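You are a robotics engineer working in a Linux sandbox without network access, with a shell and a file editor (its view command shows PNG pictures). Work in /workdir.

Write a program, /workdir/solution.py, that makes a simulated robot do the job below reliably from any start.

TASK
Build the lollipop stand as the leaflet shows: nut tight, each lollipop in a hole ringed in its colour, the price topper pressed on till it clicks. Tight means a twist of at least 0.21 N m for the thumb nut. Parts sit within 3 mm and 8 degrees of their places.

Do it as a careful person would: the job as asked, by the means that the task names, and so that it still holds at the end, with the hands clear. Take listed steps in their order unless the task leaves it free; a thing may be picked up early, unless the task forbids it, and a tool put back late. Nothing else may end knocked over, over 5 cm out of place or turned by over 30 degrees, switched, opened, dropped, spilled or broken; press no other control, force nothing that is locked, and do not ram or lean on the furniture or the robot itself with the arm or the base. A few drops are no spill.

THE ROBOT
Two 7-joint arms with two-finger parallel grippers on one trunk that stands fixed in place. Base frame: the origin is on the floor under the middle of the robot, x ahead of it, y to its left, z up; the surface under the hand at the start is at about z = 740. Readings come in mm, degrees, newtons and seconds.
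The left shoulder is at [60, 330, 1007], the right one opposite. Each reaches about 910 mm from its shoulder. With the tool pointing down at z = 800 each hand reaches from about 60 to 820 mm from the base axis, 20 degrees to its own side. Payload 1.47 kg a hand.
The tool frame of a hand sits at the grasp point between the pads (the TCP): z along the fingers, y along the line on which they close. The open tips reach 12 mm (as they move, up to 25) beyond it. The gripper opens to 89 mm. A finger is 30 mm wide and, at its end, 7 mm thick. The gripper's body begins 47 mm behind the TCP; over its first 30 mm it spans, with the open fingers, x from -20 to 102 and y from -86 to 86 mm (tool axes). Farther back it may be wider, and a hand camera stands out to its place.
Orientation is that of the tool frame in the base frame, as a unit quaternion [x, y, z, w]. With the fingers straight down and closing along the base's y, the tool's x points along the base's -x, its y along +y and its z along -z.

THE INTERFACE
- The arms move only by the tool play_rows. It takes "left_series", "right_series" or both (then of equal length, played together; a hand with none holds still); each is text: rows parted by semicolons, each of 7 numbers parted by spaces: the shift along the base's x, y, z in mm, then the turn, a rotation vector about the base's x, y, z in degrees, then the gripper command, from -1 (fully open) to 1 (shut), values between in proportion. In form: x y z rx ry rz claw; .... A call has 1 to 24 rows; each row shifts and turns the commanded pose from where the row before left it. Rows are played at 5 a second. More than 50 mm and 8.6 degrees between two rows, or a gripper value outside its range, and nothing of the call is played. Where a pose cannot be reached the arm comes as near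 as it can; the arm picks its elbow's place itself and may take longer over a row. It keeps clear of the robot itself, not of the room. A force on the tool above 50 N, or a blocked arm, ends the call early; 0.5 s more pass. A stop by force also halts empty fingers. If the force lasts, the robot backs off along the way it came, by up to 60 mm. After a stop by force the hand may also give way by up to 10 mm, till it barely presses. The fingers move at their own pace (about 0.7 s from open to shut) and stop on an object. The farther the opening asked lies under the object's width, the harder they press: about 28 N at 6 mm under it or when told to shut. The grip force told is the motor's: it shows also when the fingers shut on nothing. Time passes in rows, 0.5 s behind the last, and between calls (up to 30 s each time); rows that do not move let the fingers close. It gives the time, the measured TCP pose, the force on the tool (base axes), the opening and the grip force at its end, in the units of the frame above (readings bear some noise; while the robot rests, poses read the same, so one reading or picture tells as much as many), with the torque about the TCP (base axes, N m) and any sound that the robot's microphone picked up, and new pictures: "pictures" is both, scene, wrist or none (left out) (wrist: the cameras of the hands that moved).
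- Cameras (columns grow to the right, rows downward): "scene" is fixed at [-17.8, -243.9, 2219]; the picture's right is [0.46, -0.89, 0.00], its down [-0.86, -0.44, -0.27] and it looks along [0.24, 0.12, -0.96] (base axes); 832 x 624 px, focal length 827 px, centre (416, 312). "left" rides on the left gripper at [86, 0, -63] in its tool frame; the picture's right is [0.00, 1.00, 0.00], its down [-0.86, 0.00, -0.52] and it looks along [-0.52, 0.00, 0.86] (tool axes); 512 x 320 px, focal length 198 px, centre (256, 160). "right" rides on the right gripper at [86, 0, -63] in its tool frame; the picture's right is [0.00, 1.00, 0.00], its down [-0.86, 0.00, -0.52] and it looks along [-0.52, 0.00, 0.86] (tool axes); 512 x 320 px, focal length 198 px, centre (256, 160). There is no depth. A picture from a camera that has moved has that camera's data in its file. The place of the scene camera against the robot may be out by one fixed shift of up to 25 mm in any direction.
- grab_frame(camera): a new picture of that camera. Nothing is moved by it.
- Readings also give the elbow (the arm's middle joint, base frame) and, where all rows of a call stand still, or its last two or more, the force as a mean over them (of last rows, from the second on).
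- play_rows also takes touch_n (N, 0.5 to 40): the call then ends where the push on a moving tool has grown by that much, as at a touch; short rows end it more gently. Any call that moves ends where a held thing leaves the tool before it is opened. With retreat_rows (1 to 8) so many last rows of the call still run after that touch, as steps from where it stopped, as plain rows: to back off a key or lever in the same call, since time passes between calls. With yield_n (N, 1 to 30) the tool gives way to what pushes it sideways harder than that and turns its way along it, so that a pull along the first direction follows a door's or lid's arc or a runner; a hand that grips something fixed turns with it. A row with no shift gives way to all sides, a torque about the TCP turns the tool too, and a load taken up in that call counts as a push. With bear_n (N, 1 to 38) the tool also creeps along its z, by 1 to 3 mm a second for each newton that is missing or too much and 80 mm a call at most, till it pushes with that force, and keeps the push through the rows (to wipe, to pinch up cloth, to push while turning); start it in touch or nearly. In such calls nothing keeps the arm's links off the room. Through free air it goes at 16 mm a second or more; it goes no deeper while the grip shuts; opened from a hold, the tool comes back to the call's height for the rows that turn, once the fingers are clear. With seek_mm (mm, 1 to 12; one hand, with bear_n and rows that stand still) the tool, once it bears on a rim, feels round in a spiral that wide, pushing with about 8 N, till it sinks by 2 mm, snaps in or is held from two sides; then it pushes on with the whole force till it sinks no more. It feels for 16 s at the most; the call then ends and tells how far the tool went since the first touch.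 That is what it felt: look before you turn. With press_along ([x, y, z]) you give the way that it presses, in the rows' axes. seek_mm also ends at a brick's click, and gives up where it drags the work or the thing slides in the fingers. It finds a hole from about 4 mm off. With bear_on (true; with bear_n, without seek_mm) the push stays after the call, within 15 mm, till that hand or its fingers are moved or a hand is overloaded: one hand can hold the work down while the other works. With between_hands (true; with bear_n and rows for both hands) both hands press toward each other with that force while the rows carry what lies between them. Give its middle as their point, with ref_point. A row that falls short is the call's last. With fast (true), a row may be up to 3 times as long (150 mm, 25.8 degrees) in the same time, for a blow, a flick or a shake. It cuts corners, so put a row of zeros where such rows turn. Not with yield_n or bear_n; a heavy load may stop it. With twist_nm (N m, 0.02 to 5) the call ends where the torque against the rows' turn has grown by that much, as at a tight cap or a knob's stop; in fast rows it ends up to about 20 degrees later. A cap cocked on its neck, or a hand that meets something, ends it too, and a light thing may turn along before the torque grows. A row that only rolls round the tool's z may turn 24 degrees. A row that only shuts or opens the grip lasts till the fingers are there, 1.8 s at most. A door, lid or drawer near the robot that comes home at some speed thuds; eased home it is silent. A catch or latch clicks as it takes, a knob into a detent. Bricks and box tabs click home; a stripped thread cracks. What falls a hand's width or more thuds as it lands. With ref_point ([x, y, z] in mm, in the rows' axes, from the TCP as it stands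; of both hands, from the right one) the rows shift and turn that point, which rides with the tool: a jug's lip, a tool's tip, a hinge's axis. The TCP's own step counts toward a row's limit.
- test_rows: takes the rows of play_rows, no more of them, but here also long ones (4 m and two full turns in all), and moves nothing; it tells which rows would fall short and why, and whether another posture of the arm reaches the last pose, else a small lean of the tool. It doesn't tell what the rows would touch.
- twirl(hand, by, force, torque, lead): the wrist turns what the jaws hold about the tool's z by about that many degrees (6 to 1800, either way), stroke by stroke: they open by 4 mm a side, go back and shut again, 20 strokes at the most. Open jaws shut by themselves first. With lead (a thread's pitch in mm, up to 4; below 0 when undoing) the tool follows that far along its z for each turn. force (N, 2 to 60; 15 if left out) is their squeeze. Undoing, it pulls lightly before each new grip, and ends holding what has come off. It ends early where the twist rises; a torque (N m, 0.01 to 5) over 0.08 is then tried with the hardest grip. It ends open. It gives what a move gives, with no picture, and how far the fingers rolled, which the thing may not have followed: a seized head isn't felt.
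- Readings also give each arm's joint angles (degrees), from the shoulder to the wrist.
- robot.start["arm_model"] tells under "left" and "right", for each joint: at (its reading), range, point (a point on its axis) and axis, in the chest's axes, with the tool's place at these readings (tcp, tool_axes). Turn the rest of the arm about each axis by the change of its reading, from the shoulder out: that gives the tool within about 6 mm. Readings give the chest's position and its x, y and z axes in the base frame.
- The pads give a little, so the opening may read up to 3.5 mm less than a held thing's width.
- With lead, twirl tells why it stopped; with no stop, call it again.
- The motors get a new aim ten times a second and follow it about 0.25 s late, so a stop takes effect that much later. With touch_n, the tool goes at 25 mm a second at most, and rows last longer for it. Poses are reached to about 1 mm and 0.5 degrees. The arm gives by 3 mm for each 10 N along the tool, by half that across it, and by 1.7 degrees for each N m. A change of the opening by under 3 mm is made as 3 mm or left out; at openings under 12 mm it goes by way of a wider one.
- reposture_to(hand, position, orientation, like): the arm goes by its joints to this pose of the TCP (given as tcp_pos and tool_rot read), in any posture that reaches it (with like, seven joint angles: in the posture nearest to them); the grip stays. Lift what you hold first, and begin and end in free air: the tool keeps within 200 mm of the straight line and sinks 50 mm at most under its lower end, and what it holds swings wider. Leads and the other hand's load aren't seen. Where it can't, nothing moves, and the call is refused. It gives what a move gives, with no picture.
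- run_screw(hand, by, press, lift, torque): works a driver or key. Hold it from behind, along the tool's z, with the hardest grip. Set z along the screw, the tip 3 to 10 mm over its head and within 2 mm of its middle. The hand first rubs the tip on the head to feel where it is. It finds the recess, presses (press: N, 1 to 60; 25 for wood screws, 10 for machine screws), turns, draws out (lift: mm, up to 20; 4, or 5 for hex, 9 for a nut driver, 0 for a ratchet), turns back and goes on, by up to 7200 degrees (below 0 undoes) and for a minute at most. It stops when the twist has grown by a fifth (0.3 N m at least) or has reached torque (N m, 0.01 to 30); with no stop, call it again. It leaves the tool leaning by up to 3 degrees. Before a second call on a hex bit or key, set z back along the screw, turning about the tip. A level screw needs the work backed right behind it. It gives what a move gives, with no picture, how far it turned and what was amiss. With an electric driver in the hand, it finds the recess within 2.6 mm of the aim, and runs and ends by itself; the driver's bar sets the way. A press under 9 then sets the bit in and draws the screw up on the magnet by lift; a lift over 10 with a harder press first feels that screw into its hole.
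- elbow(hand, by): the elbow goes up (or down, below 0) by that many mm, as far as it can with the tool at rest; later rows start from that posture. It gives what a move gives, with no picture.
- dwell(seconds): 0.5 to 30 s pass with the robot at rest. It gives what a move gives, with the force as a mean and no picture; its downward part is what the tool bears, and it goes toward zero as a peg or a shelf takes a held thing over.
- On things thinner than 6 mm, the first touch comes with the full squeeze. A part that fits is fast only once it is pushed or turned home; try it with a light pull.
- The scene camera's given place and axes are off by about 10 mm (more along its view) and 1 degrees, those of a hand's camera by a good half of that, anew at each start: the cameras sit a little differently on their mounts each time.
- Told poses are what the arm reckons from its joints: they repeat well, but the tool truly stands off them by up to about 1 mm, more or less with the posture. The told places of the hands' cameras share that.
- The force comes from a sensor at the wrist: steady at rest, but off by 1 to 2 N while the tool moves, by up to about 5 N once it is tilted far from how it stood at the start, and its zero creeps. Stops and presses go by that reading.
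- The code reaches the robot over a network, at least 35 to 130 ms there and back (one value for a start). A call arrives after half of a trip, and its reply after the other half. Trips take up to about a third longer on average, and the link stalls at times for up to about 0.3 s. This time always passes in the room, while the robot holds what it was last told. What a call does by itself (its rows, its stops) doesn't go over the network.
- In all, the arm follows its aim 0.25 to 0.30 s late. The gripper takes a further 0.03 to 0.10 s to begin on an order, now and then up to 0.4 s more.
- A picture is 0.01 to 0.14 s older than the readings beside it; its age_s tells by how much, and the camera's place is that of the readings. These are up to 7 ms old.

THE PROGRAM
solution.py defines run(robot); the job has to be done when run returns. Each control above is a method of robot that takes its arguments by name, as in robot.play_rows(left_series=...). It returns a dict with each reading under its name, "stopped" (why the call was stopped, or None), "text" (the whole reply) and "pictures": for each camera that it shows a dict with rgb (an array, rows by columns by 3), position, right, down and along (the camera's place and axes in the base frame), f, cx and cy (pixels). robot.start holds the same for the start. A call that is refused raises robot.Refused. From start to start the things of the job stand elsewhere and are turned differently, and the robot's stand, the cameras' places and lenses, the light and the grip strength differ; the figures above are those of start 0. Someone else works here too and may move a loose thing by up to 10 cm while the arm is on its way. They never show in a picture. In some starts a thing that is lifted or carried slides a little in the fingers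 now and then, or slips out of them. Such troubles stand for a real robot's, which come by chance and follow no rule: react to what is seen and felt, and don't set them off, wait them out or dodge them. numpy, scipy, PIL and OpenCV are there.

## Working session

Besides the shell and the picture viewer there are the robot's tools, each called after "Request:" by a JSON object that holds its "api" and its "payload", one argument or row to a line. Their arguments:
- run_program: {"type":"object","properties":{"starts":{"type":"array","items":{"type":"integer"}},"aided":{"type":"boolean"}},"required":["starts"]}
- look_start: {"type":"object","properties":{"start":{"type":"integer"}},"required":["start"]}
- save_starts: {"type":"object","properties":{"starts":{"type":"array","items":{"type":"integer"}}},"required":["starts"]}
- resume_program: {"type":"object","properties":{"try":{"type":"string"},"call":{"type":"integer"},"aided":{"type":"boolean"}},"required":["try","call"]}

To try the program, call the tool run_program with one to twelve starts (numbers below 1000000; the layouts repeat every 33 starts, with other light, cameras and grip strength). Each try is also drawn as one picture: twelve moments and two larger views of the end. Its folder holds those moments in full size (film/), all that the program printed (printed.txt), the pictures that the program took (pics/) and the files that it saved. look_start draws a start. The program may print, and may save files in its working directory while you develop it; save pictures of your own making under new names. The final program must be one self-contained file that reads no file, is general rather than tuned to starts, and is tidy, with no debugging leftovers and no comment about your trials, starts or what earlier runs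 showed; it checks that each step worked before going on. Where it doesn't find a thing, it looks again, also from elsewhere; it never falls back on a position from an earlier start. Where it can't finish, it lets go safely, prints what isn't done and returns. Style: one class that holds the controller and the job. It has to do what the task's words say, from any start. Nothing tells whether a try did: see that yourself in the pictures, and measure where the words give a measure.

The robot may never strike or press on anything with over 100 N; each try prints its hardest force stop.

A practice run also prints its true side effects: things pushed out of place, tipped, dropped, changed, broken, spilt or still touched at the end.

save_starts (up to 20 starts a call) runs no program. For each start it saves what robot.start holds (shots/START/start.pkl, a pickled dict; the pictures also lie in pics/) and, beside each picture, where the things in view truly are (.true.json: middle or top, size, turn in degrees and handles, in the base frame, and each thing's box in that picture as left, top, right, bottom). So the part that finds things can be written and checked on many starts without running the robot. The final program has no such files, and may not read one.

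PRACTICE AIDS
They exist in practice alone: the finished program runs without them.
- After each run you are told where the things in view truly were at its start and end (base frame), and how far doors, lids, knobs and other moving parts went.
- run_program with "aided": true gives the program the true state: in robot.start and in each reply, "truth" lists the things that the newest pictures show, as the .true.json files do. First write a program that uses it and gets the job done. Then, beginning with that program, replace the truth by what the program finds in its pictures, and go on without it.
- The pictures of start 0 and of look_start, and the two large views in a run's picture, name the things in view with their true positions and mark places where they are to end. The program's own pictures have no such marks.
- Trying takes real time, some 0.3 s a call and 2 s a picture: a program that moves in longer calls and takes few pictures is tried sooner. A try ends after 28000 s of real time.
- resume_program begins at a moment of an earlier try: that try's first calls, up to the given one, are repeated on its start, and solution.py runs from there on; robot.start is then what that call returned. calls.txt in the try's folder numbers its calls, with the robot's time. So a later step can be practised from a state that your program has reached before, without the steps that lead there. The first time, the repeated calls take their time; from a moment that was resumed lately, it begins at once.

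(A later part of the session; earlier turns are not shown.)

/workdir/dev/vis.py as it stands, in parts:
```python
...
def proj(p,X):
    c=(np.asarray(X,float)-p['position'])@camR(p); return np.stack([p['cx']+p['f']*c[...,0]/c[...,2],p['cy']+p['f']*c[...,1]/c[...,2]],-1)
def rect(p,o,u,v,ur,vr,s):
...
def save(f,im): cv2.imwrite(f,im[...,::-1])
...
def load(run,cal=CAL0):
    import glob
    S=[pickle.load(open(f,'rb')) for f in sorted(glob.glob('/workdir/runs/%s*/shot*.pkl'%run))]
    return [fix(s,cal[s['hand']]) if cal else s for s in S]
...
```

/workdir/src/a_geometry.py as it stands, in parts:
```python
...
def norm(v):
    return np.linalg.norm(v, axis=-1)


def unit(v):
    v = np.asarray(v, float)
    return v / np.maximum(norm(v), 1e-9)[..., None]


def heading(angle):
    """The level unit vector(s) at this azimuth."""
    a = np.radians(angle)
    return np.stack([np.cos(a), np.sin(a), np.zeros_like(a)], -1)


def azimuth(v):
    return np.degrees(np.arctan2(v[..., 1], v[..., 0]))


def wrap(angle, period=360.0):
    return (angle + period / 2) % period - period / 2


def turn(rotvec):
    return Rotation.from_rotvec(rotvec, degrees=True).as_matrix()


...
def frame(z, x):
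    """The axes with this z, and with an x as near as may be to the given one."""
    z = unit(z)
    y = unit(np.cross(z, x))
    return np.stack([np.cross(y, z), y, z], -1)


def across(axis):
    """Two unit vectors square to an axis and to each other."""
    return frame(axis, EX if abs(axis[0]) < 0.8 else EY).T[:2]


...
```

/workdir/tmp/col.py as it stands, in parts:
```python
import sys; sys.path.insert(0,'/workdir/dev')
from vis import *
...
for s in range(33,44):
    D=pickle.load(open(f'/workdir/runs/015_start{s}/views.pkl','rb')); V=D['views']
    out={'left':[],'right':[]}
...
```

```bash
cd /workdir && cat > tmp/col2.py <<'EOF'
import sys; sys.path.insert(0,'/workdir/dev')
from vis import *
def feat(im):
    l=np.log(im.astype(np.float32)+6); return np.stack([l[...,0]-l[...,1],l[...,1]-l[...,2],l[...,1]],-1)
tiles=[]
for s in (33,34,36,37,40,41):
    D=pickle.load(open(f'/workdir/runs/015_start{s}/views.pkl','rb')); V=D['views']
    H=np.zeros((400,500,3)); N=np.zeros((400,500))
    for p in V[:12]:
        X=np.stack(np.meshgrid(np.arange(330,700,1.),np.arange(-550,650,1.),[750.]),-1).reshape(-1,3)
        q=proj(p,X); ok=((X-p['position'])@p['along']>50)&(q[:,0]>0)&(q[:,0]<511)&(q[:,1]>0)&(q[:,1]<200)
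        im=cv2.GaussianBlur(p['rgb'],(0,0),0.7); c=im[q[ok,1].astype(int),q[ok,0].astype(int)]
        f=feat(c); f-=np.median(f,0)
        u=np.clip(((f[:,0]+0.9)*200).astype(int),0,499); v=np.clip((399-(f[:,1]+0.4)*160).astype(int),0,399)
        np.add.at(H,(v,u),c); np.add.at(N,(v,u),1)
    H=cv2.GaussianBlur(H,(0,0),1.5); N=cv2.GaussianBlur(N,(0,0),1.5)
    im=(H/np.maximum(N,1e-6)[...,None]*np.clip(np.log1p(N*4)/3,0,1.5)[...,None]).clip(0,255).astype(np.uint8)
    for a in np.arange(-0.8,1.6,0.2): x=int((a+.9)*200); im[::4,x]=90; cv2.putText(im,'%.1f'%a,(x-10,396),0,0.35,(255,255,255))
    for b in np.arange(-0.2,2.1,0.2): y=int(399-(b+.4)*160); im[y,::4]=90; cv2.putText(im,'%.1f'%b,(0,y),0,0.35,(255,255,255))
    tiles.append(im)
save('/workdir/tmp/a.png',np.vstack([np.hstack(tiles[:3]),np.hstack(tiles[3:])]))
EOF
python3 tmp/col2.py
```

```text
(no output)
```

View /workdir/tmp/a.png

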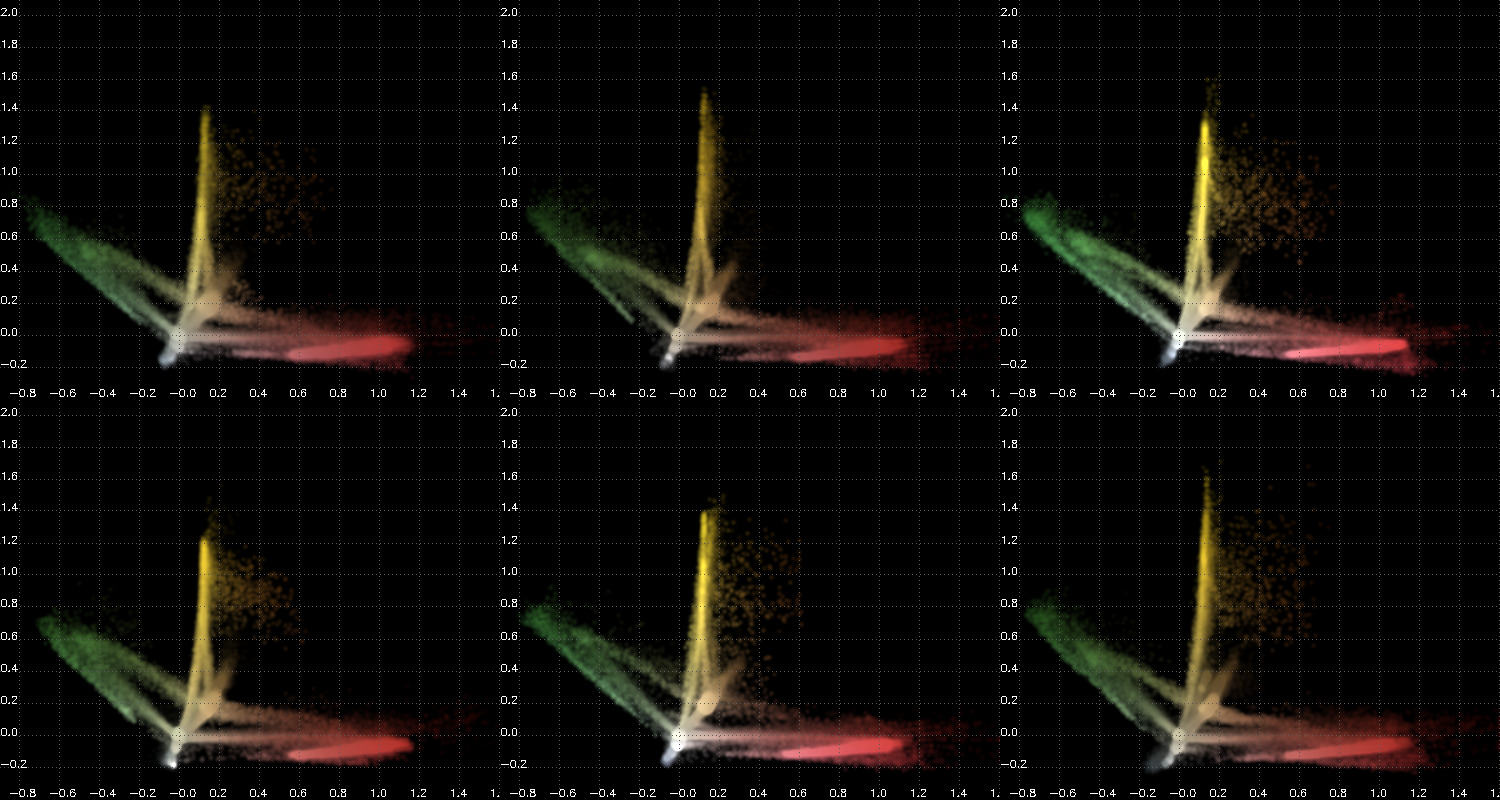

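```bash
cd /workdir
cat > src/c_vision.py <<'EOF'


# ---------------------------------------------------------------- pictures

def ramp(value, low, high):
    return np.clip((value - low) / (high - low), 0, 1)


def log_colours(rgb):
    """Redness, yellowness and brightness of each pixel, on log scales."""
    red, green, blue = np.log(cv2.GaussianBlur(rgb.astype(np.float32), (0, 0), 0.6) + 6).transpose(2, 0, 1)
    return np.dstack([red - green, green - blue, (red + green + blue) / 3])


def make_view(picture, hand, tool, gap):
    """A hand camera's picture, with the pose of the tool when it was taken."""
    told = Rotation.from_matrix(np.array([picture["right"], picture["down"], picture["along"]]).T).as_matrix()
    view = SimpleNamespace(hand=hand, tool=tool, told=(np.array(picture["position"]), told), f=picture["f"],
                           centre=vec(picture["cx"], picture["cy"]) - 0.5, rgb=picture["rgb"].astype(np.float32))
    view.place, view.rot = view.told
    hidden = np.zeros(view.rgb.shape[:2], np.uint8)
    for low, high in gripper_boxes(gap)[:FINGER_BOXES]:
        corners = tool[0] + box_corners(low - 2, high + 2) @ tool[1].T
        cv2.fillConvexPoly(hidden, cv2.convexHull(project(view, corners).astype(np.int32)), 1)
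    view.clear = 1 - hidden.astype(np.float32)
    return view


def mount_view(view, mount):
    """Corrects a view's camera pose by a mounting error: a shift and a turn in the camera's axes."""
    place, rot = view.told
    view.place, view.rot = place + rot @ mount[:3], rot @ turn(mount[3:])


def table_colour(views):
    """The table's redness and yellowness as one camera sees it."""
    points = grid_points(vec(380, -550), vec(680, 650), 8, TABLE)
    colours = [sample(log_colours(v.rgb), project(v, points))[visible(v, points)] for v in views]
    return np.median(np.concatenate(colours), 0)[:2]


def find_tones(view, balance):
    """Gives a view a map, from 0 to 1, of each tone that things can have."""
    colours = log_colours(view.rgb)
    a, b = colours[..., 0] - np.float32(balance[0]), colours[..., 1] - np.float32(balance[1])
    plain = 1 - ramp(np.hypot(a, b), 0.045, 0.1)
    lit = colours[..., 2][(plain > 0.9) & (colours[..., 2] > 4.3)]
    light = colours[..., 2] - np.float32(np.median(lit) if len(lit) > 3000 else 4.9)
    grey = 1 - ramp(np.abs(a), 0.15, 0.3)
    red, yellow = ramp(a - np.maximum(b, 0), 0.15, 0.45), ramp(b - a, 0.17, 0.5) * ramp(a, -0.12, -0.02)
    dark = ramp(-light, 0.55, 0.95)
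    view.tones = {
        "red": red, "yellow": yellow, "green": ramp(-a, 0.05, 0.35) * ramp(b, -0.05, 0.1),
        "wood": ramp(a, 0.04, 0.11) * ramp(b, 0.04, 0.13) * (1 - red) * (1 - yellow),
        "pale": np.maximum(ramp(-b, 0.03, 0.1), ramp(light, 0.3, 0.45)) * grey * (1 - dark),
        "black": dark * grey * (1 - ramp(b, 0.1, 0.3)), "dark": dark, "table": plain * (1 - dark),
        "white": np.clip(-3 * np.clip(b, -0.2, 0.3) - 2 * np.clip(np.abs(a), 0.1, 0.3) + np.clip(light, -0.5, 0.5), -1, 1),
    }


def project(view, points):
    local = (points - view.place) @ view.rot
    pixels = view.centre + view.f * local[..., :2] / np.maximum(local[..., 2:], 1e-3)
    return np.clip(pixels, -1e4, 1e4)


def sample(layer, pixels):
    """A picture layer's values at pixels; zero outside the picture."""
    shape = pixels.shape[:-1]
    count = int(np.prod(shape))
    padded = np.zeros((count // 1024 + 1, 1024, 2), np.float32)
    padded.reshape(-1, 2)[:count] = pixels.reshape(-1, 2)
    values = cv2.remap(layer, padded, None, cv2.INTER_LINEAR)
    return values.reshape(-1, *layer.shape[2:])[:count].reshape(*shape, *layer.shape[2:])


def visible(view, points):
    return sample(view.clear, project(view, points)) > 0.99


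def grid_points(low, high, step, z):
    x, y = np.meshgrid(np.arange(low[0], high[0], step), np.arange(low[1], high[1], step), indexing="ij")
    return np.dstack([x, y, np.full_like(x, z)])


def shown(views, tone, points):
    """How much of a tone the views show at points, as a mean over the views that have them in sight."""
    total, count = 0.0, 0.0
    for view in views:
        pixels = project(view, points)
        clear = sample(view.clear, pixels)
        total, count = total + clear * sample(view.tones[tone], pixels), count + clear
    return total / np.maximum(count, 0.7), count


# ---------------------------------------------------------- fitting models

def outline(view, thing):
    """Each part's outline in a view: its tone, points on it, and the way out of it at each."""
    eye = (view.place - thing.place) @ thing.rot
    for part in thing.parts:
        points, along, face, other = part.edges(eye)
        sight = points - eye
        rim = (np.sum(sight * face, 1) < 0) != (np.sum(sight * other, 1) < 0)
        out = np.cross(along[rim], sight[rim])
        out *= np.sign(np.sum(out * (face + other)[rim], 1))[:, None]
        yield part.tone, thing.place + points[rim] @ thing.rot.T, out @ thing.rot.T


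def find_edges(view, tone, points, out, reach):
    """Looks across an outline, up to reach mm each way, for where a tone ends.

    Gives the offsets in pixels, which of them count, and the pixels' change for a shift of each point."""
    local, normal = (points - view.place) @ view.rot, unit((out @ view.rot)[:, :2])
    scale = view.f / local[:, 2]
    span = np.clip(reach * scale, 1.5, 14)[:, None]
    offsets = np.arange(-np.ceil(span.max()) - 3, np.ceil(span.max()) + 3.1, 0.5)
    pixels = project(view, points)[:, None] + offsets[:, None] * normal[:, None]
    colours, clear = sample(view.rgb, pixels), sample(view.clear, pixels)
    step = norm(colours[:, 7:-5] - colours[:, 5:-7])
    gate = clear[:, :-12] * clear[:, 12:]
    if tone:
        level = sample(view.tones[tone], pixels)
        gate = gate * (level[:, 1:-11] + level[:, 3:-9] - level[:, 9:-3] - level[:, 11:-1]) / 2
    offsets = offsets[6:-6]
    merit = step * np.clip(gate, 0, 0.6) * np.maximum(1 - 0.6 * (offsets / span) ** 2, 0)
    row, best = np.arange(len(points)), merit[:, 1:-1].argmax(1) + 1
    before, peak, after = (step[row, best + k] for k in (-1, 0, 1))
    fine = np.clip((after - before) / np.maximum(2 * (2 * peak - before - after), 1e-3), -1, 1)
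    slope = np.c_[normal, -np.sum(normal * local[:, :2], 1) / local[:, 2]] * scale[:, None]
    return offsets[best] + 0.5 * fine, (gate[row, best] > 0.25) & (peak > 4), slope


def fit(views, things, reaches=(8, 4, 2, 1.5), mounts=None):
    """Moves things, each as far as its slack allows, so that their outlines lie on the edges in the views.

    With mounts, the cameras' mounting errors are fitted as well. Each thing is given its support:
    the share of its outline in sight that lies on an edge."""
    size = 6 * (len(things) + len(HANDS))
    stiff = np.concatenate([t.slack for t in things] + [MOUNT_SLACK] * len(HANDS)) ** -2.0
    moved = np.zeros(size)
    if mounts is not None:
        moved[6 * len(things):] = np.concatenate([mounts[h] for h in HANDS])
    for reach in reaches:
        rows, offsets, owners, scales = [np.zeros((0, size))], [np.zeros(0)], [np.zeros(0, int)], [np.zeros(0)]
        sighted = np.zeros(len(things))
        for view in views:
            for k, thing in enumerate(things):
                for tone, points, out in outline(view, thing):
                    seen = visible(view, points)
                    if seen.sum() < 3:
                        continue
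                    sighted[k] += seen.sum()
                    offset, good, slope = find_edges(view, tone, points[seen], out[seen], reach)
                    points, slope = points[seen][good], slope[good]
                    row, pull = np.zeros((len(points), size)), slope @ view.rot.T
                    row[:, 6 * k:6 * k + 6] = np.c_[pull, np.radians(np.cross(points - thing.place, pull))]
                    if mounts is not None:
                        first = 6 * (len(things) + HANDS.index(view.hand))
                        lever = (points - view.place) @ view.rot
                        row[:, first:first + 6] = -np.c_[slope, np.radians(np.cross(lever, slope))]
                    rows.append(row)
                    offsets.append(offset[good])
                    owners.append(np.full(len(points), k))
                    scales.append(norm(slope))
        rows, offsets, owners, scales = (np.concatenate(v) for v in (rows, offsets, owners, scales))
        change = np.zeros(size)
        for spread in np.geomspace(1, 0.25, 5):
            miss = offsets - rows @ change
            weight = 1 / (1 + (miss / np.maximum(0.5, spread * reach * scales)) ** 2) ** 2
            change = np.linalg.solve(rows.T * weight @ rows + np.diag(stiff), rows.T * weight @ offsets - stiff * moved)
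        moved += change
        close = np.abs(offsets - rows @ change) < np.maximum(0.8, 0.8 * scales)
        for k, thing in enumerate(things):
            thing.place = thing.place + change[6 * k:6 * k + 3]
            thing.rot = turn(change[6 * k + 3:6 * k + 6]) @ thing.rot
            thing.sighted, thing.support = sighted[k], close[owners == k].sum() / max(sighted[k], 10)
        if mounts is not None:
            mounts.update(zip(HANDS, moved[6 * len(things):].reshape(-1, 6).copy()))
            for view in views:
                mount_view(view, mounts[view.hand])
EOF
cat > src/b_models.py <<'EOF'


# ------------------------------------------------------------------ shapes

def polygon(radius, sides=None):
    """The corners of a regular polygon round a circle, with a flat toward x."""
    sides = sides or 4 * int(np.clip(radius / 2.2, 5, 18))
    return heading((np.arange(sides) + 0.5) * 360 / sides) * radius / np.cos(np.pi / sides)


def oblong(length, width):
    return polygon(0.5, 4) * vec(length, width, 0)


def prism_edges(corners, low, high, spacing):
    """Points on a convex prism's edges, with the edge's direction and the normals of the faces that meet there."""
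    ends = np.roll(corners, -1, 0)
    walls = unit(np.cross(ends - corners, UP))
    lines = [(a + z * UP, b + z * UP, cap, wall) for a, b, wall in zip(corners, ends, walls)
             for z, cap in ((low, -UP), (high, UP))]
    if high - low > 3:
        lines += [(a + low * UP, a + high * UP, *faces) for a, *faces in zip(corners, walls, np.roll(walls, 1, 0))]
    rows = []
    for a, b, face, other in lines:
        count = max(1, round(norm(b - a) / spacing))
        rows += [(a + (k + 0.5) / count * (b - a), unit(b - a), face, other) for k in range(count)]
    return np.array(rows).transpose(1, 0, 2)


def prism(tone, corners, low, high, at=(0, 0, 0), axes=np.eye(3), spacing=3.0):
    """A part of a model: a convex outline drawn out along the z of some axes."""
    edges = prism_edges(corners, low, high, spacing) @ axes.T
    edges[0] += at
    return SimpleNamespace(tone=tone, edges=lambda eye: edges)


def ball(tone, radius):
    """A part of a model: a sphere round the origin."""
    circle = prism_edges(polygon(radius, 36), 0, 0, 5)

    def edges(eye):
        nearness = (radius / norm(eye)) ** 2
        facing = circle @ np.vstack([across(unit(eye)), unit(eye)])
        facing[0] = facing[0] * np.sqrt(1 - nearness) + nearness * eye
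        return facing
    return SimpleNamespace(tone=tone, edges=edges)


def box_corners(low, high):
    return np.stack(np.meshgrid(*zip(low, high)), -1).reshape(-1, 3)


# ------------------------------------------------------------- the gripper

FINGER_BOXES = 8
MOUNT_SLACK = vec(5, 5, 9, 0.6, 0.6, 0.6)


def tip_reach(gap):
    """How far the finger tips stand out beyond the TCP."""
    return np.interp(gap, [0, 20, 35, 50, 70, FULL_GAP], [25, 25, 24, 22, 18, 12])


def gripper_boxes(gap):
    """Boxes round the gripper, in the tool frame, each as its low and its high corner."""
    inner, tip = gap / 2, tip_reach(gap)
    finger = [((-15, inner, tip - 12), (15, inner + 7, tip)),
              ((-15, inner, tip - 34), (15, inner + 13.5, tip - 12)),
              ((-16, inner, tip - 52), (16, inner + 24, tip - 34)),
              ((-19, inner, -75), (19, min(inner + 52, 86), tip - 52))]
    mirrored = [((low[0], -high[1], low[2]), (high[0], -low[1], high[2])) for low, high in finger]
    body = [((-21, -53, -80), (36, 53, -47)), ((-30, -55, -115), (38, 55, -80)), ((-45, -55, -260), (45, 55, -115)),
            ((-58, -17, -119), (-30, 17, -81)), ((36, -17, -125), (90, 17, -85)), ((71, -18, -97), (113, 18, -60))]
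    return np.array(finger + mirrored + body, float)
EOF
cat > dev/lab.py <<'EOF'
import pickle,glob,time,sys
for _f in sorted(glob.glob('/workdir/src/[a-l]_*.py')): exec(compile(open(_f).read(),_f,'exec'))
np.set_printoptions(precision=2,suppress=True,linewidth=170)
def rec_view(p):
    h=p['hand']; st=p['st']
    return make_view(p,h,(np.array(st[h+'_tcp_pos']),Rotation.from_quat(st[h+'_tool_rot']).as_matrix()),st[h+'_finger_gap'])
def load_survey(s):
    D=pickle.load(open(sorted(glob.glob(f'/workdir/runs/01[5-7]_start{s}/views.pkl'))[-1],'rb'))
    V=[rec_view(p) for p in D['views']]
    bal={h:table_colour([v for v in V[:12] if v.hand==h]) for h in HANDS}
    for v in V: find_tones(v,bal[v.hand])
    return V,D
def draw(view,things,scale=1,extra=None):
    im=cv2.resize(view.rgb.clip(0,255).astype(np.uint8),None,fx=scale,fy=scale,interpolation=cv2.INTER_CUBIC)
    for t in things:
        for tone,pts,out in outline(view,t):
            for q in ((project(view,pts)+0.5)*scale-0.5):
                if 0<=q[0]<im.shape[1]-1 and 0<=q[1]<im.shape[0]-1: im[int(round(q[1])),int(round(q[0]))]=(0,0,255)
        if getattr(t,'kind','') in ('red','green','yellow'):
            a,b=((project(view,t.place+np.outer([60,82.5],t.rot[:,2]))+0.5)*scale-0.5).round().astype(int)
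            cv2.line(im,tuple(map(int,a)),tuple(map(int,b)),(255,0,255),1)
    if extra is not None:
        for q in ((project(view,extra)+0.5)*scale-0.5):
            if 0<=q[0]<im.shape[1]-1 and 0<=q[1]<im.shape[0]-1: im[int(round(q[1])),int(round(q[0]))]=(255,0,255)
    return im
def crop(view,things,point,mm,size=300,extra=None):
    c=project(view,point); d=((point-view.place)@view.rot)[2]; sc=size/(2*mm*view.f/d)
    M=np.array([[sc,0,size/2-sc*c[0]],[0,sc,size/2-sc*c[1]]]); im=cv2.warpAffine(view.rgb,M,(size,size),flags=cv2.INTER_CUBIC).clip(0,255).astype(np.uint8)
    def dots(P,col):
        for q in project(view,P)*sc+M[:,2]:
            if 0<=q[0]<size-1 and 0<=q[1]<size-1: im[int(q[1]):int(q[1])+2,int(q[0]):int(q[0])+2]=col
    for t in things:
        for tone,pts,out in outline(view,t): dots(pts,(0,0,255))
        if getattr(t,'kind','') in ('red','green','yellow'): dots(t.place+np.outer([30,45,60,82.5],t.rot[:,2]),(255,0,255))
    if extra is not None: dots(extra,(0,255,255))
    return im
def sheet(ims,cols,f='/workdir/tmp/a.png'):
    ims=list(ims); ims+= [np.zeros_like(ims[0])]*(-len(ims)%cols)
    cv2.imwrite(f,np.vstack([np.hstack(ims[i:i+cols]) for i in range(0,len(ims),cols)])[...,::-1])
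EOF
cat > tmp/t1.py <<'EOF'
TABLE=740.
exec(open('/workdir/dev/lab.py').read())
ims=[]
for s,k in ((34,9),(36,9),(40,8),(39,9)):
    V,D=load_survey(s); v=V[k]; T=v.tones
    col=sum(T[n][...,None]*vec(*c) for n,c in dict(red=(255,0,0),green=(0,255,0),yellow=(255,255,0),wood=(150,90,20),pale=(120,160,255),black=(160,0,160),table=(70,70,70)).items())
    ims+= [(v.rgb*(0.6+0.4*v.clear[...,None])+60*(1-v.clear[...,None])*vec(1,0,0)).clip(0,255).astype(np.uint8),col.clip(0,255).astype(np.uint8),np.dstack([(T['white']*127+128).astype(np.uint8)]*3)]
sheet(ims,3)
EOF
python3 tmp/t1.py
```

```text
(no output)
```

View /workdir/tmp/a.png

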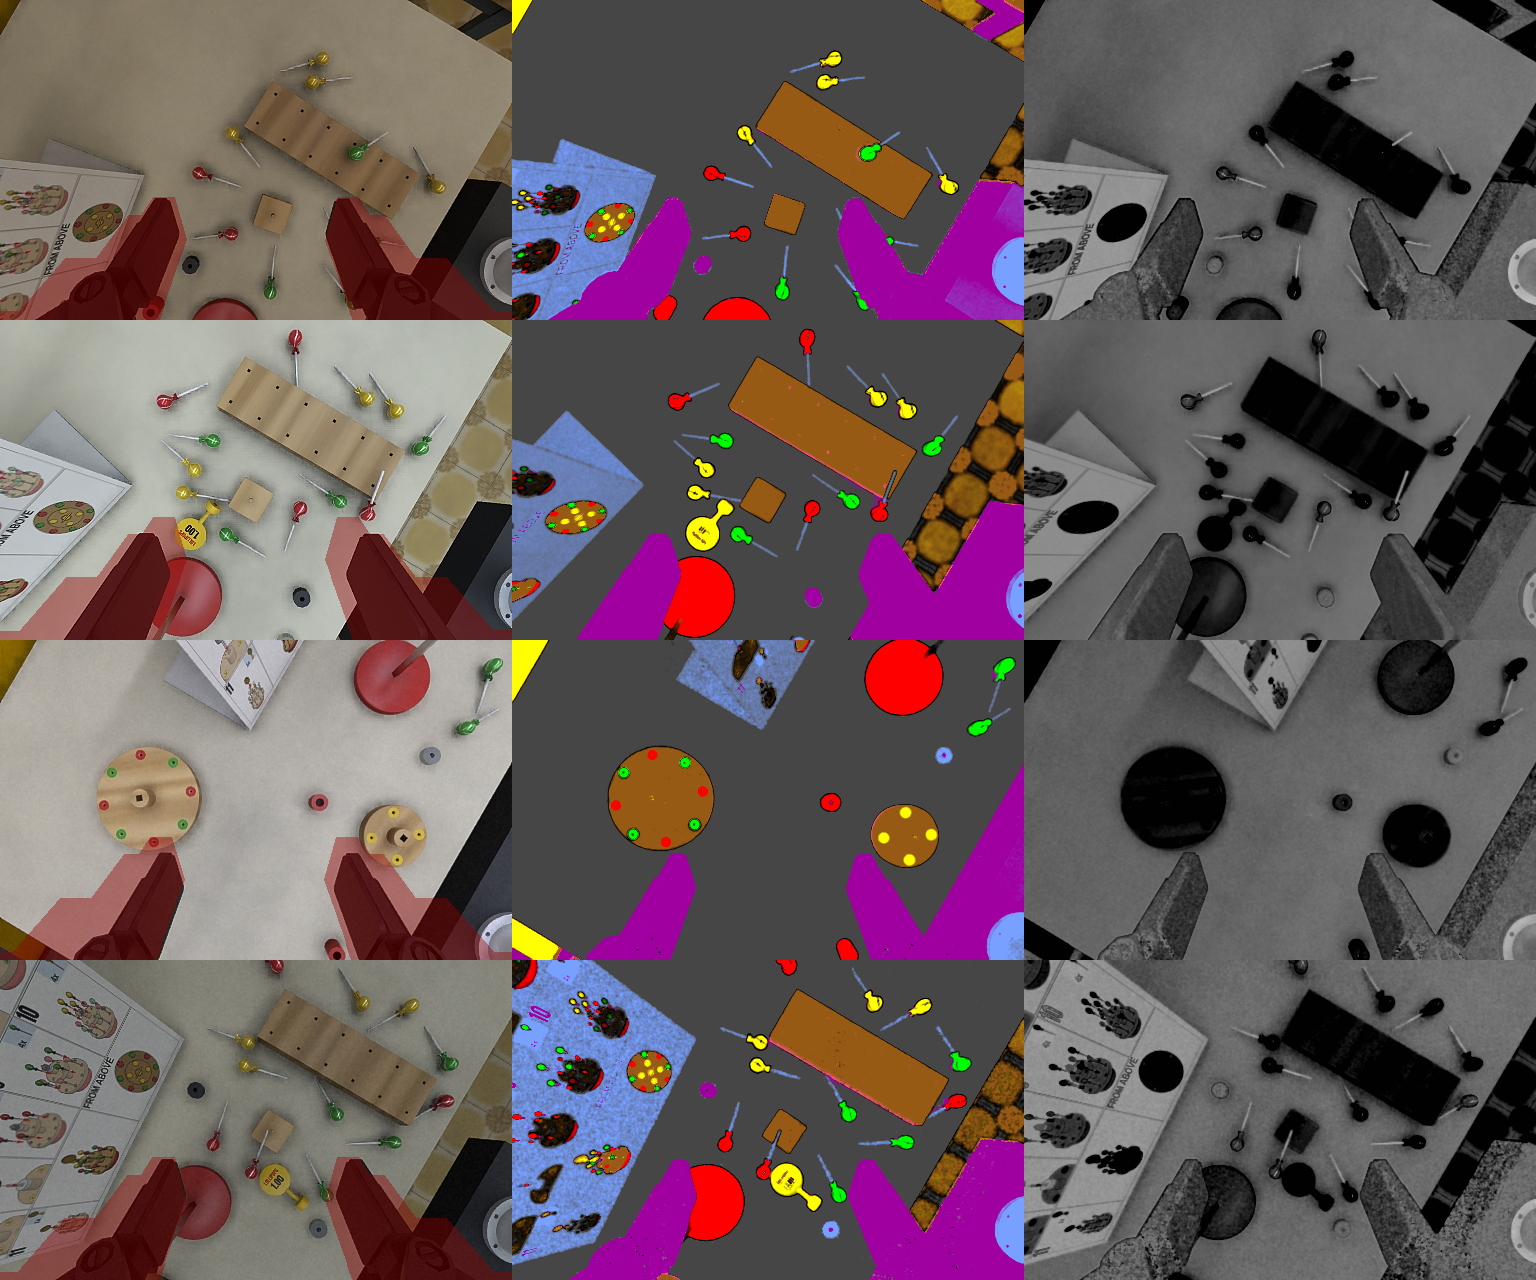

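```bash
cd /workdir && cat > tmp/t2.py <<'EOF'
TABLE=740.
exec(open('/workdir/dev/lab.py').read())
from scipy.optimize import minimize
def ring_parts(tones,radius,first):
    return [prism(t,polygon(9.4),16,16,radius*heading(first+360*k/len(tones))) for k,t in enumerate(tones)]
FLAT=vec(30,30,.05,.02,.02,20); ROUND=vec(30,30,.05,.02,.02,.02)
def mk(parts,x,y,yaw,slack): return SimpleNamespace(parts=parts,place=vec(x,y,TABLE),rot=turn(yaw*UP),slack=slack)
def cands(views,tone,z,corners,yaws,step=4.,count=1,band=(6,20)):
    G=grid_points(vec(150,-720),vec(1050,850),step,z)
    ins=shown(views,tone,G)[0].astype(np.float32); out=shown(views,'table',G)[0].astype(np.float32)
    r=int((norm(corners).max()+band[1])/step)+2; best=np.full(ins.shape,-9.); by=np.zeros(ins.shape)
    for yaw in yaws:
        m=np.zeros((2*r+1,)*2,np.uint8); cv2.fillConvexPoly(m,np.round(((corners@turn(yaw*UP).T)[:,1::-1]/step+r)*16).astype(np.int32),1,shift=4)
        d=cv2.distanceTransform(1-m,cv2.DIST_L2,3)*step; b=((d>band[0])&(d<=band[1])).astype(np.float32); m=m.astype(np.float32)
        s=cv2.filter2D(ins,-1,m/m.sum())+cv2.filter2D(out,-1,b/b.sum())-1
        by[s>best]=yaw; best=np.maximum(best,s)
    i=np.unravel_index(best.argmax(),best.shape); return (*G[i][:2],by[i]),best[i]
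def initial(s):
    V,D=load_survey(s); S=V[:12]
    c,sc=cands(S,'red',756,polygon(68),[0]); foot=mk([prism('red',polygon(68),0,16)],*c,ROUND)
    c,sc2=cands(S,'wood',756,polygon(92),[0]); 
    yaws=np.arange(0,90,3.); P=vec(c[0],c[1],756)+80*heading(yaws[:,None]+np.arange(4)*90)
    yaw=yaws[shown(S,'red',P)[0].sum(1).argmax()]
    large=mk([prism('wood',polygon(92),0,16)]+ring_parts(['red','green']*4,80,0),c[0],c[1],yaw,FLAT)
    c,sc3=cands(S,'wood',760,oblong(298,90),np.arange(0,180,5.)); block=mk([prism('wood',oblong(298,90),0,24,spacing=6)],*c,FLAT)
    return V,D,foot,large,block
if __name__=='__main__':
  for s in range(33,44):
    t0=time.time(); V,D,foot,large,block=initial(s); S=V[:12]
    m={h:np.zeros(6) for h in HANDS}
    fit(S,[foot,large,block],(16,10,6,3,2),m)
    best=None
    def cost(d):
        block.parts=[prism('wood',oblong(d[0],d[1]),0,d[2],spacing=6)]; fit(S,[foot,large,block],(2,),m)
    # linear solve for block dims
    d=vec(298,90,24)
    for it in range(6):
        A=[];B=[]
        for v in S:
            for tone,p,o in outline(v,block):
                ok=visible(v,p)
                if ok.sum()<3: continue
                off,good,sl=find_edges(v,tone,p[ok],o[ok],3); q=(p[ok][good]-block.place)@block.rot; pull=sl[good]@v.rot.T@block.rot
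                A.append(pull*q/d); B.append(off[good])
        A=np.concatenate(A);B=np.concatenate(B); w=1/(1+(B/0.7)**2); d=d+np.linalg.lstsq(A*w[:,None],B*w,rcond=None)[0]*1.3; cost(d)
    T={t['name']:t for t in D['truth'][::-1]}
    print(s,'foot',foot.place[:2]-T['stand foot']['centre'][:2],'large',large.place[:2]-T['large tier']['centre'][:2],wrap(azimuth(large.rot[:,0])-T['large tier']['yaw'],90).round(1),'block',d,vec(foot.support,large.support,block.support),m['left'],m['right'])
EOF
python3 tmp/t2.py
```

```text
33 foot [-0.39  0.19] large [-0.17 -0.05] -0.2 block [297.43  88.92  27.15] [0.59 0.76 0.62] [-5.65 -3.78 -9.65  0.04  0.24  0.52] [ 2.11 -3.16 -5.36  0.54 -0.22  0.05]
34 foot [ 0.59 -0.27] large [ 0.49 -0.49] 0.4 block [297.67  89.01  25.94] [0.57 0.8  0.6 ] [-3.18 -3.29  3.8   0.42  0.25  0.21] [ 4.34  2.73 -1.88 -0.06 -0.24 -0.06]
35 foot [0.22 0.39] large [-0.22 -0.02] -0.1 block [295.98  88.58  26.33] [0.53 0.79 0.58] [-0.8  -0.04 11.51 -0.24 -0.17  0.33] [ 2.4  -1.63 10.81 -0.68 -0.22  0.26]
36 foot [-0.35 -0.55] large [-0.83 -0.23] -0.3 block [297.11  90.94  25.36] [0.55 0.79 0.6 ] [ 5.93  1.02 -1.51  0.12  0.73  0.07] [-0.53  0.63 16.52 -0.11  0.17 -0.39]
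37 foot [-0.36  0.45] large [-0.11 -0.28] -0.4 block [296.44  92.73  25.98] [0.51 0.81 0.83] [ 2.71 -0.81 -1.41 -0.04 -0.14  0.34] [-1.97  5.32  1.01  0.43 -0.16 -0.03]
38 foot [ 0.28 -0.22] large [ 0.44 -0.75] 0.1 block [298.7   95.16  22.  ] [0.48 0.81 0.85] [ 3.79  0.22  2.76 -0.06  0.36  0.44] [ 2.42  0.22  1.61 -0.47  0.29 -0.02]
39 foot [-0.2   0.25] large [-0.93  0.86] 0.5 block [296.07  92.    27.02] [0.52 0.81 0.76] [-0.15 -1.97  1.31  0.24  0.72  0.26] [-4.    1.69  0.12 -0.62  0.39 -0.17]
40 foot [-1.46 -0.17] large [-0.97  0.73] 0.1 block [297.81  89.95  26.59] [0.56 0.75 0.58] [-0.96 -3.79 -1.83  0.44 -0.76 -0.01] [ 3.32  4.41  2.73  1.47 -0.96 -0.51]
41 foot [-0.02 -1.23] large [ 0.43 -1.14] -0.5 block [299.23  91.57  24.13] [0.59 0.77 0.59] [-2.35  1.91  6.17 -0.2  -0.11  0.56] [ 8.67 -2.48  6.56 -0.18 -0.37 -0.27]
42 foot [ 0.46 -1.13] large [ 0.61 -0.24] 0.0 block [300.38  90.65  24.06] [0.58 0.79 0.65] [ 2.31  2.33 -3.37  0.31  0.34 -0.06] [ 4.1   3.97 26.89 -0.14 -0.5  -0.33]
43 foot [-0.47 -0.63] large [ 0.11 -0.97] 0.3 block [299.29  95.03  22.3 ] [0.57 0.79 0.83] [ 0.04  0.14  1.84 -0.7   0.08 -0.18] [ 0.36 -4.95  2.12  0.34  0.67 -0.1 ]
```

```bash
cd /workdir && cat > tmp/t3.py <<'EOF'
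__name__='x'
exec(open('/workdir/tmp/t2.py').read())
ims=[]
for s in (42,40):
    V,D,foot,large,block=initial(s); S=V[:12]
    m={h:np.zeros(6) for h in HANDS}
    fit(S,[foot,large,block],(16,10,6,3,2,2,2),m); print(m,[v.f for v in S[:2]])
    def found(v,t):
        E=[]
        for tone,p,o in outline(v,t):
            ok=visible(v,p)
            if ok.sum()<3: continue
            off,good,sl=find_edges(v,tone,p[ok],o[ok],3); n=sl.copy(); sc=norm(n[:,:2]); n[:,2]=0
            E.append((p[ok]+(off/sc**2)[:,None]*n@v.rot.T)[good])
        return np.concatenate(E) if E else None
    for k,t,mm in ((3,block,170),(9,block,170),(0,foot,90),(2,large,120)):
        ims.append(crop(V[k],[t],t.place,mm,380,found(V[k],t)))
sheet(ims,4)
EOF
python3 tmp/t3.py
```

```text
{'left': array([ 2.05,  2.47, -3.34,  0.33,  0.38, -0.07]), 'right': array([ 3.76,  3.96, 27.26, -0.14, -0.47, -0.3 ])} [197.5, 197.5]
{'left': array([-0.83, -3.78, -1.69,  0.44, -0.77,  0.  ]), 'right': array([ 5.55,  2.34,  3.42,  1.18, -1.33, -0.56])} [197.5, 197.5]
```

View /workdir/tmp/a.png

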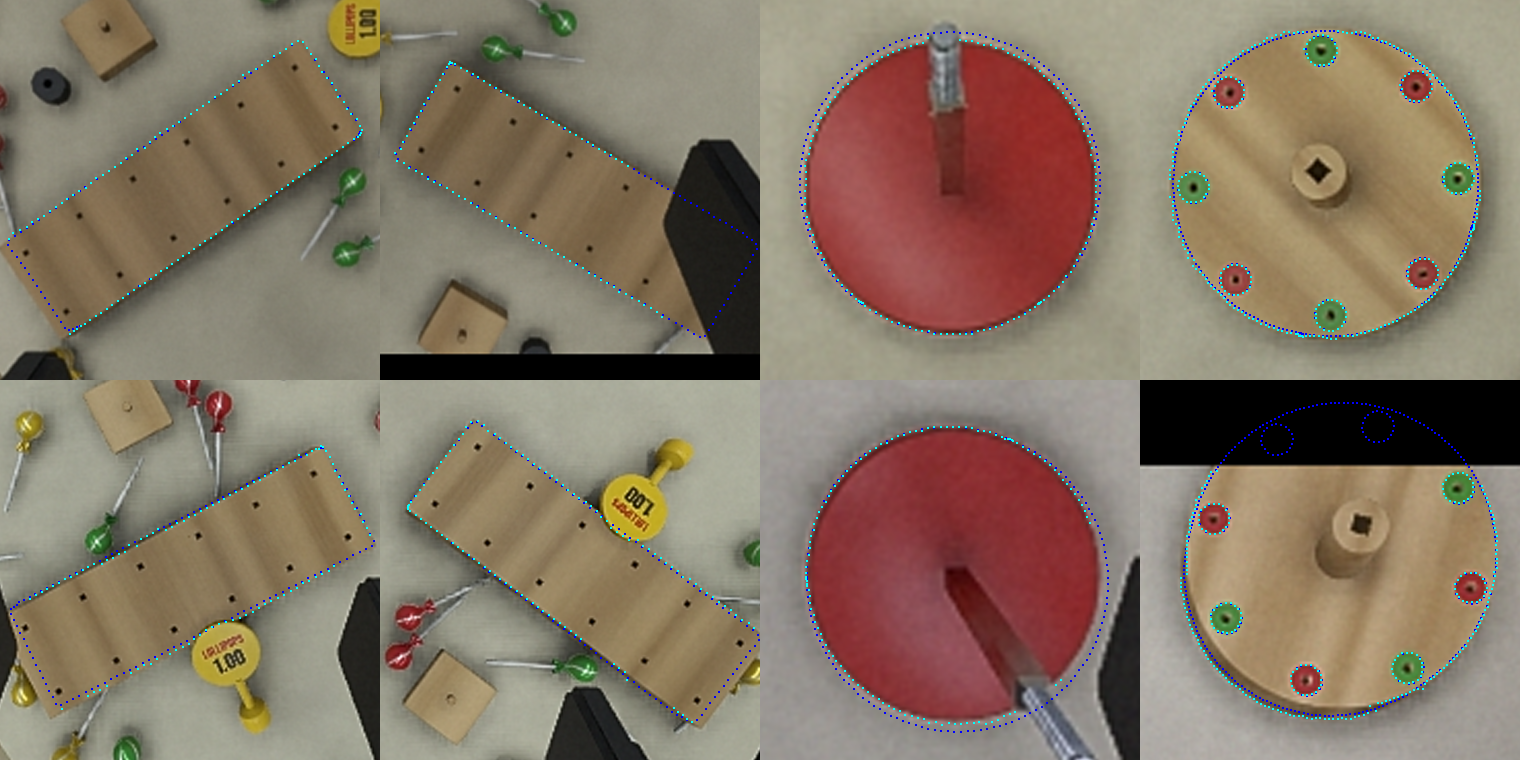

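```bash
cd /workdir && python3 - <<'EOF'
import re
s=open('src/b_models.py').read()
s=s.replace('''def prism_edges(corners, low, high, spacing):
    """Points on a convex prism's edges, with the edge's direction and the normals of the faces that meet there."""
    ends = np.roll(corners, -1, 0)
    walls = unit(np.cross(ends - corners, UP))
    lines = [(a + z * UP, b + z * UP, cap, wall) for a, b, wall in zip(corners, ends, walls)
             for z, cap in ((low, -UP), (high, UP))]
    if high - low > 3:
        lines += [(a + low * UP, a + high * UP, *faces) for a, *faces in zip(corners, walls, np.roll(walls, 1, 0))]
''','''def prism_edges(corners, low, high, spacing, taper=1.0):
    """Points on a convex prism's edges, with the edge's direction and the normals of the faces that meet there."""
    bottom, top = corners + low * UP, corners * taper + high * UP
    walls = unit(np.cross(np.roll(corners, -1, 0) - corners, top - bottom + 1e-3 * UP))
    lines = [(a, b, cap, wall) for rim, cap in ((bottom, -UP), (top, UP))
             for a, b, wall in zip(rim, np.roll(rim, -1, 0), walls)]
    if high - low > 3:
        lines += zip(bottom, top, walls, np.roll(walls, 1, 0))
''')
s=s.replace('axes=np.eye(3), spacing=3.0):','axes=np.eye(3), spacing=3.0, taper=1.0):').replace('prism_edges(corners, low, high, spacing) @','prism_edges(corners, low, high, spacing, taper) @')
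open('src/b_models.py','w').write(s)
EOF
cat >> dev/lab.py <<'EOF'
def edge_cost(views,t,reach=3):
    E=[];n=0
    for v in views:
        for tone,p,o in outline(v,t):
            ok=visible(v,p)
            if ok.sum()<3: continue
            off,good,sl=find_edges(v,tone,p[ok],o[ok],reach); E.append(off[good]/norm(sl[good]))
    return np.concatenate(E)
def solve_dims(views,t,build,d,refit,reach=4,n=6):
    d=np.array(d,float)
    def cost(d):
        t.parts=build(d); e=edge_cost(views,t,reach); return np.mean(np.log1p((e/0.8)**2))
    from scipy.optimize import minimize
    for it in range(n):
        d=minimize(cost,d,method='Nelder-Mead',options=dict(maxfev=25*len(d),initial_simplex=np.vstack([d,d+1.5*np.eye(len(d))]))).x
        c=cost(d); refit()
    return d,c
EOF
cat > tmp/t4.py <<'EOF'
__name__='x'
exec(open('/workdir/tmp/t2.py').read())
for s in (33,36,38,42,43):
    V,D,foot,large,block=initial(s); S=V[:12]
    m={h:np.zeros(6) for h in HANDS}
    fb=lambda d:[prism('red',polygon(d[0]),0,d[2],taper=d[1]/d[0],spacing=6)]; foot.parts=fb([68,65,16])
    bb=lambda d:[prism('wood',oblong(d[0],d[1]),0,d[2],spacing=8)]; block.parts=bb([310,95,22])
    fit(S,[foot,large,block],(16,10,6,3,2),m)
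    d,c=solve_dims(S,block,bb,[310,95,22],lambda:fit(S,[foot,large,block],(6,3,2),m),n=4)
    L=[v for v in V if v.hand=='left'] if s not in (35,37) else S
    e,c2=solve_dims(L,foot,fb,[68,65,16],lambda:fit(L,[foot],(3,2)),n=2)
    print(s,d,round(c,2),e,round(c2,2),vec(foot.support,large.support,block.support),m['left'],m['right'])
EOF
time python3 tmp/t4.py
```

```text
33 [309.67  95.16  22.79] 0.78 [68.16 66.77 19.26] 1.48 [0.41 0.76 0.8 ] [-5.51 -3.61 -9.55  0.07  0.22  0.49] [ 1.57 -2.49 -5.15  0.65 -0.13  0.08]
36 [310.97  96.04  21.56] 0.63 [67.97 66.37  9.57] 1.41 [0.42 0.81 0.86] [ 5.78  0.99 -1.35  0.12  0.75  0.08] [-1.57 -0.26 18.48 -0.05  0.26 -0.3 ]
38 [309.49  94.95  23.  ] 0.27 [67.94 67.62  7.65] 1.43 [0.58 0.81 0.96] [ 3.68  0.31  2.98 -0.05  0.39  0.43] [ 2.17  0.17  1.02 -0.48  0.37 -0.03]
42 [309.64  95.81  21.59] 0.68 [67.96 68.04  5.6 ] 1.26 [0.61 0.82 0.89] [ 3.95  2.   -2.74  0.26  0.1  -0.05] [ 2.54  2.13 24.71 -0.43 -0.18 -0.44]
43 [309.04  94.61  23.26] 0.26 [69.43 59.22 17.6 ] 0.69 [0.77 0.79 0.95] [-0.12  0.18  1.96 -0.69  0.11 -0.2 ] [-0.1  -5.51  1.54  0.27  0.73 -0.06]
real	0m20.134s
user	0m24.177s
sys	0m0.621s
```

```bash
cd /workdir && python3 - <<'EOF'
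s=open('src/b_models.py').read()
a=s.index('def prism_edges'); b=s.index('def ball')
s=s[:a]+'''def prism_edges(corners, low, high, spacing, bevel=(0, 0)):
    """Points on a convex prism's edges, with the edge's direction and the normals of the faces that meet there.

    A bevel cuts the top edge back by its width and height."""
    rims = [corners + low * UP, corners + (high - bevel[1]) * UP]
    if bevel[0]:
        rims.append(corners - bevel[0] * unit(corners) + high * UP)
    sides = np.roll(corners, -1, 0) - corners
    walls = [unit(np.cross(sides, upper - lower + 1e-3 * UP)) for lower, upper in zip(rims, rims[1:])]
    faces = [np.tile(-UP, (len(corners), 1)), *walls, np.tile(UP, (len(corners), 1))]
    lines = [line for k, rim in enumerate(rims) for line in zip(rim, np.roll(rim, -1, 0), faces[k], faces[k + 1])]
    if high - low > 3:
        lines += [line for k, wall in enumerate(walls) for line in zip(*rims[k:k + 2], wall, np.roll(wall, 1, 0))]
    rows = []
    for a, b, face, other in lines:
        count = max(1, round(norm(b - a) / spacing))
        rows += [(a + (k + 0.5) / count * (b - a), unit(b - a), face, other) for k in range(count)]
    return np.array(rows).transpose(1, 0, 2)


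def prism(tone, corners, low, high, at=(0, 0, 0), axes=np.eye(3), spacing=3.0, bevel=(0, 0)):
    """A part of a model: a convex outline drawn out along the z of some axes."""
    edges = prism_edges(corners, low, high, spacing, bevel) @ axes.T
    edges[0] += at
    return SimpleNamespace(tone=tone, edges=lambda eye: edges)


'''+s[b:]
open('src/b_models.py','w').write(s)
EOF
cat >> dev/lab.py <<'EOF'
CAL0={'left':np.array([-1.09,2.97,12.08,.624,-.082,.589]),'right':np.array([2.8,1.6,5.35,.11,-.353,.275])}
def load_shots(run):
    V=[]
    for f in sorted(glob.glob('/workdir/runs/%s*/shot*.pkl'%run)):
        p=pickle.load(open(f,'rb')); v=rec_view(p); v.tag=p['tag']; mount_view(v,CAL0[v.hand]); V.append(v)
    for h in HANDS:
        W=[v for v in V if v.hand==h]
        if W:
            bal=table_colour(W)
            for v in W: find_tones(v,bal)
    return V
def found_pts(v,t,reach=3):
    E=[]
    for tone,p,o in outline(v,t):
        ok=visible(v,p)
        if ok.sum()<3: continue
        off,good,sl=find_edges(v,tone,p[ok],o[ok],reach); n=sl.copy(); sc=norm(n[:,:2]); n[:,2]=0
        E.append((p[ok]+(off/sc**2)[:,None]*n@v.rot.T)[good])
    return np.concatenate(E) if E else None
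EOF
cat > tmp/t5.py <<'EOF'
__name__='x'
exec(open('/workdir/tmp/t2.py').read())
V=load_shots('008'); ims=[]
fb=lambda d:[prism('red',polygon(d[0]),0,16,bevel=(d[1],d[2]),spacing=6)]
foot=mk(fb([68,4,6]),470,-52,0,ROUND); W=[V[i] for i in (1,2,3,4,5,7,10,11)]
fit(W,[foot]); print(solve_dims(W,foot,fb,[68,4,6],lambda:fit(W,[foot],(3,2)),reach=5,n=3),foot.place,foot.support)
for i in (2,7): ims.append(crop(V[i],[foot],foot.place,90,380,found_pts(V[i],foot)))
# topper: origin socket mouth, z to disc, y disc normal
YZ=np.array([[1,0,0],[0,0,1],[0,-1,0.]])
def tb(d): return [prism('yellow',polygon(d[0],28),0,d[1],bevel=(2,2)),prism('yellow',polygon(d[2]),d[1],d[3]-d[4]),prism('yellow',polygon(d[4],48),-d[5]/2,d[5]/2,(0,0,d[3]),YZ)]
W=[V[i] for i in (5,6,7)]
G=grid_points(vec(300,0),vec(420,200),2,745); s=shown(W,'yellow',G)[0]; m=cv2.GaussianBlur(s.astype(np.float32),(0,0),9); c=G[np.unravel_index(m.argmax(),m.shape)]
az=np.arange(0,360,3.); a=az[shown(W,'yellow',c+8*UP+65*heading(az))[0].argmax()]+6; print(c,a)
z=unit(-heading(a)-0.15*UP); top=SimpleNamespace(parts=tb([14,16,3.5,72,29,3]),place=c-72*z,rot=frame(z,np.cross(UP,z)),slack=vec(20,20,20,20,20,20))
fit(W,[top],(12,8,6,4,3,2)); d,c=solve_dims(W,top,tb,[14,16,3.5,72,29,3],lambda:fit(W,[top],(4,3,2)),n=5); print('topper',d,c,top.place,top.rot,top.support)
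for v in W: ims.append(crop(v,[top],top.place+50*top.rot[:,2],65,380,found_pts(v,top)))
W=[V[i] for i in (12,13,2,3,4)]
pb=lambda d:[prism('wood',oblong(d[0],d[1]),0,d[2])]
G=grid_points(vec(480,-230),vec(600,-120),2,752); s=shown(W,'wood',G)[0]; m=cv2.GaussianBlur(s.astype(np.float32),(0,0),9); c=G[np.unravel_index(m.argmax(),m.shape)]
best=[]
for y in (0,22,45,67):
    pg=mk(pb([58,58,13]),c[0],c[1],y,FLAT); fit(W,[pg],(12,8,4,2)); best.append(pg)
pg=max(best,key=lambda t:t.support); print('peg',solve_dims(W,pg,pb,[58,58,13],lambda:fit(W,[pg],(3,2)),n=3),pg.support)
for v in W[:2]: ims.append(crop(v,[pg],pg.place,55,380,found_pts(v,pg)))
ims.append(cv2.resize(V[16].rgb.astype(np.uint8),(380,380)))
sheet(ims,4)
EOF
time python3 tmp/t5.py
```

```text
(array([67.83, 18.22,  8.32]), np.float64(0.25116915628074804)) [469.45 -51.24 739.97] 0.9424460431654677
[348. 112. 745.] 156.0
topper [12.12 16.55  4.01 72.28 28.32  4.52] 0.39762307113859113 [284.78 136.79 752.64] [[ 0.38  0.09  0.92]
 [ 0.93 -0.06 -0.37]
 [ 0.02  0.99 -0.11]] 0.6641025641025641
peg (array([58.5 , 59.51, 10.38]), np.float64(0.6639339922024783)) 0.7319034852546917
real	0m12.376s
user	0m12.380s
sys	0m0.196s
```

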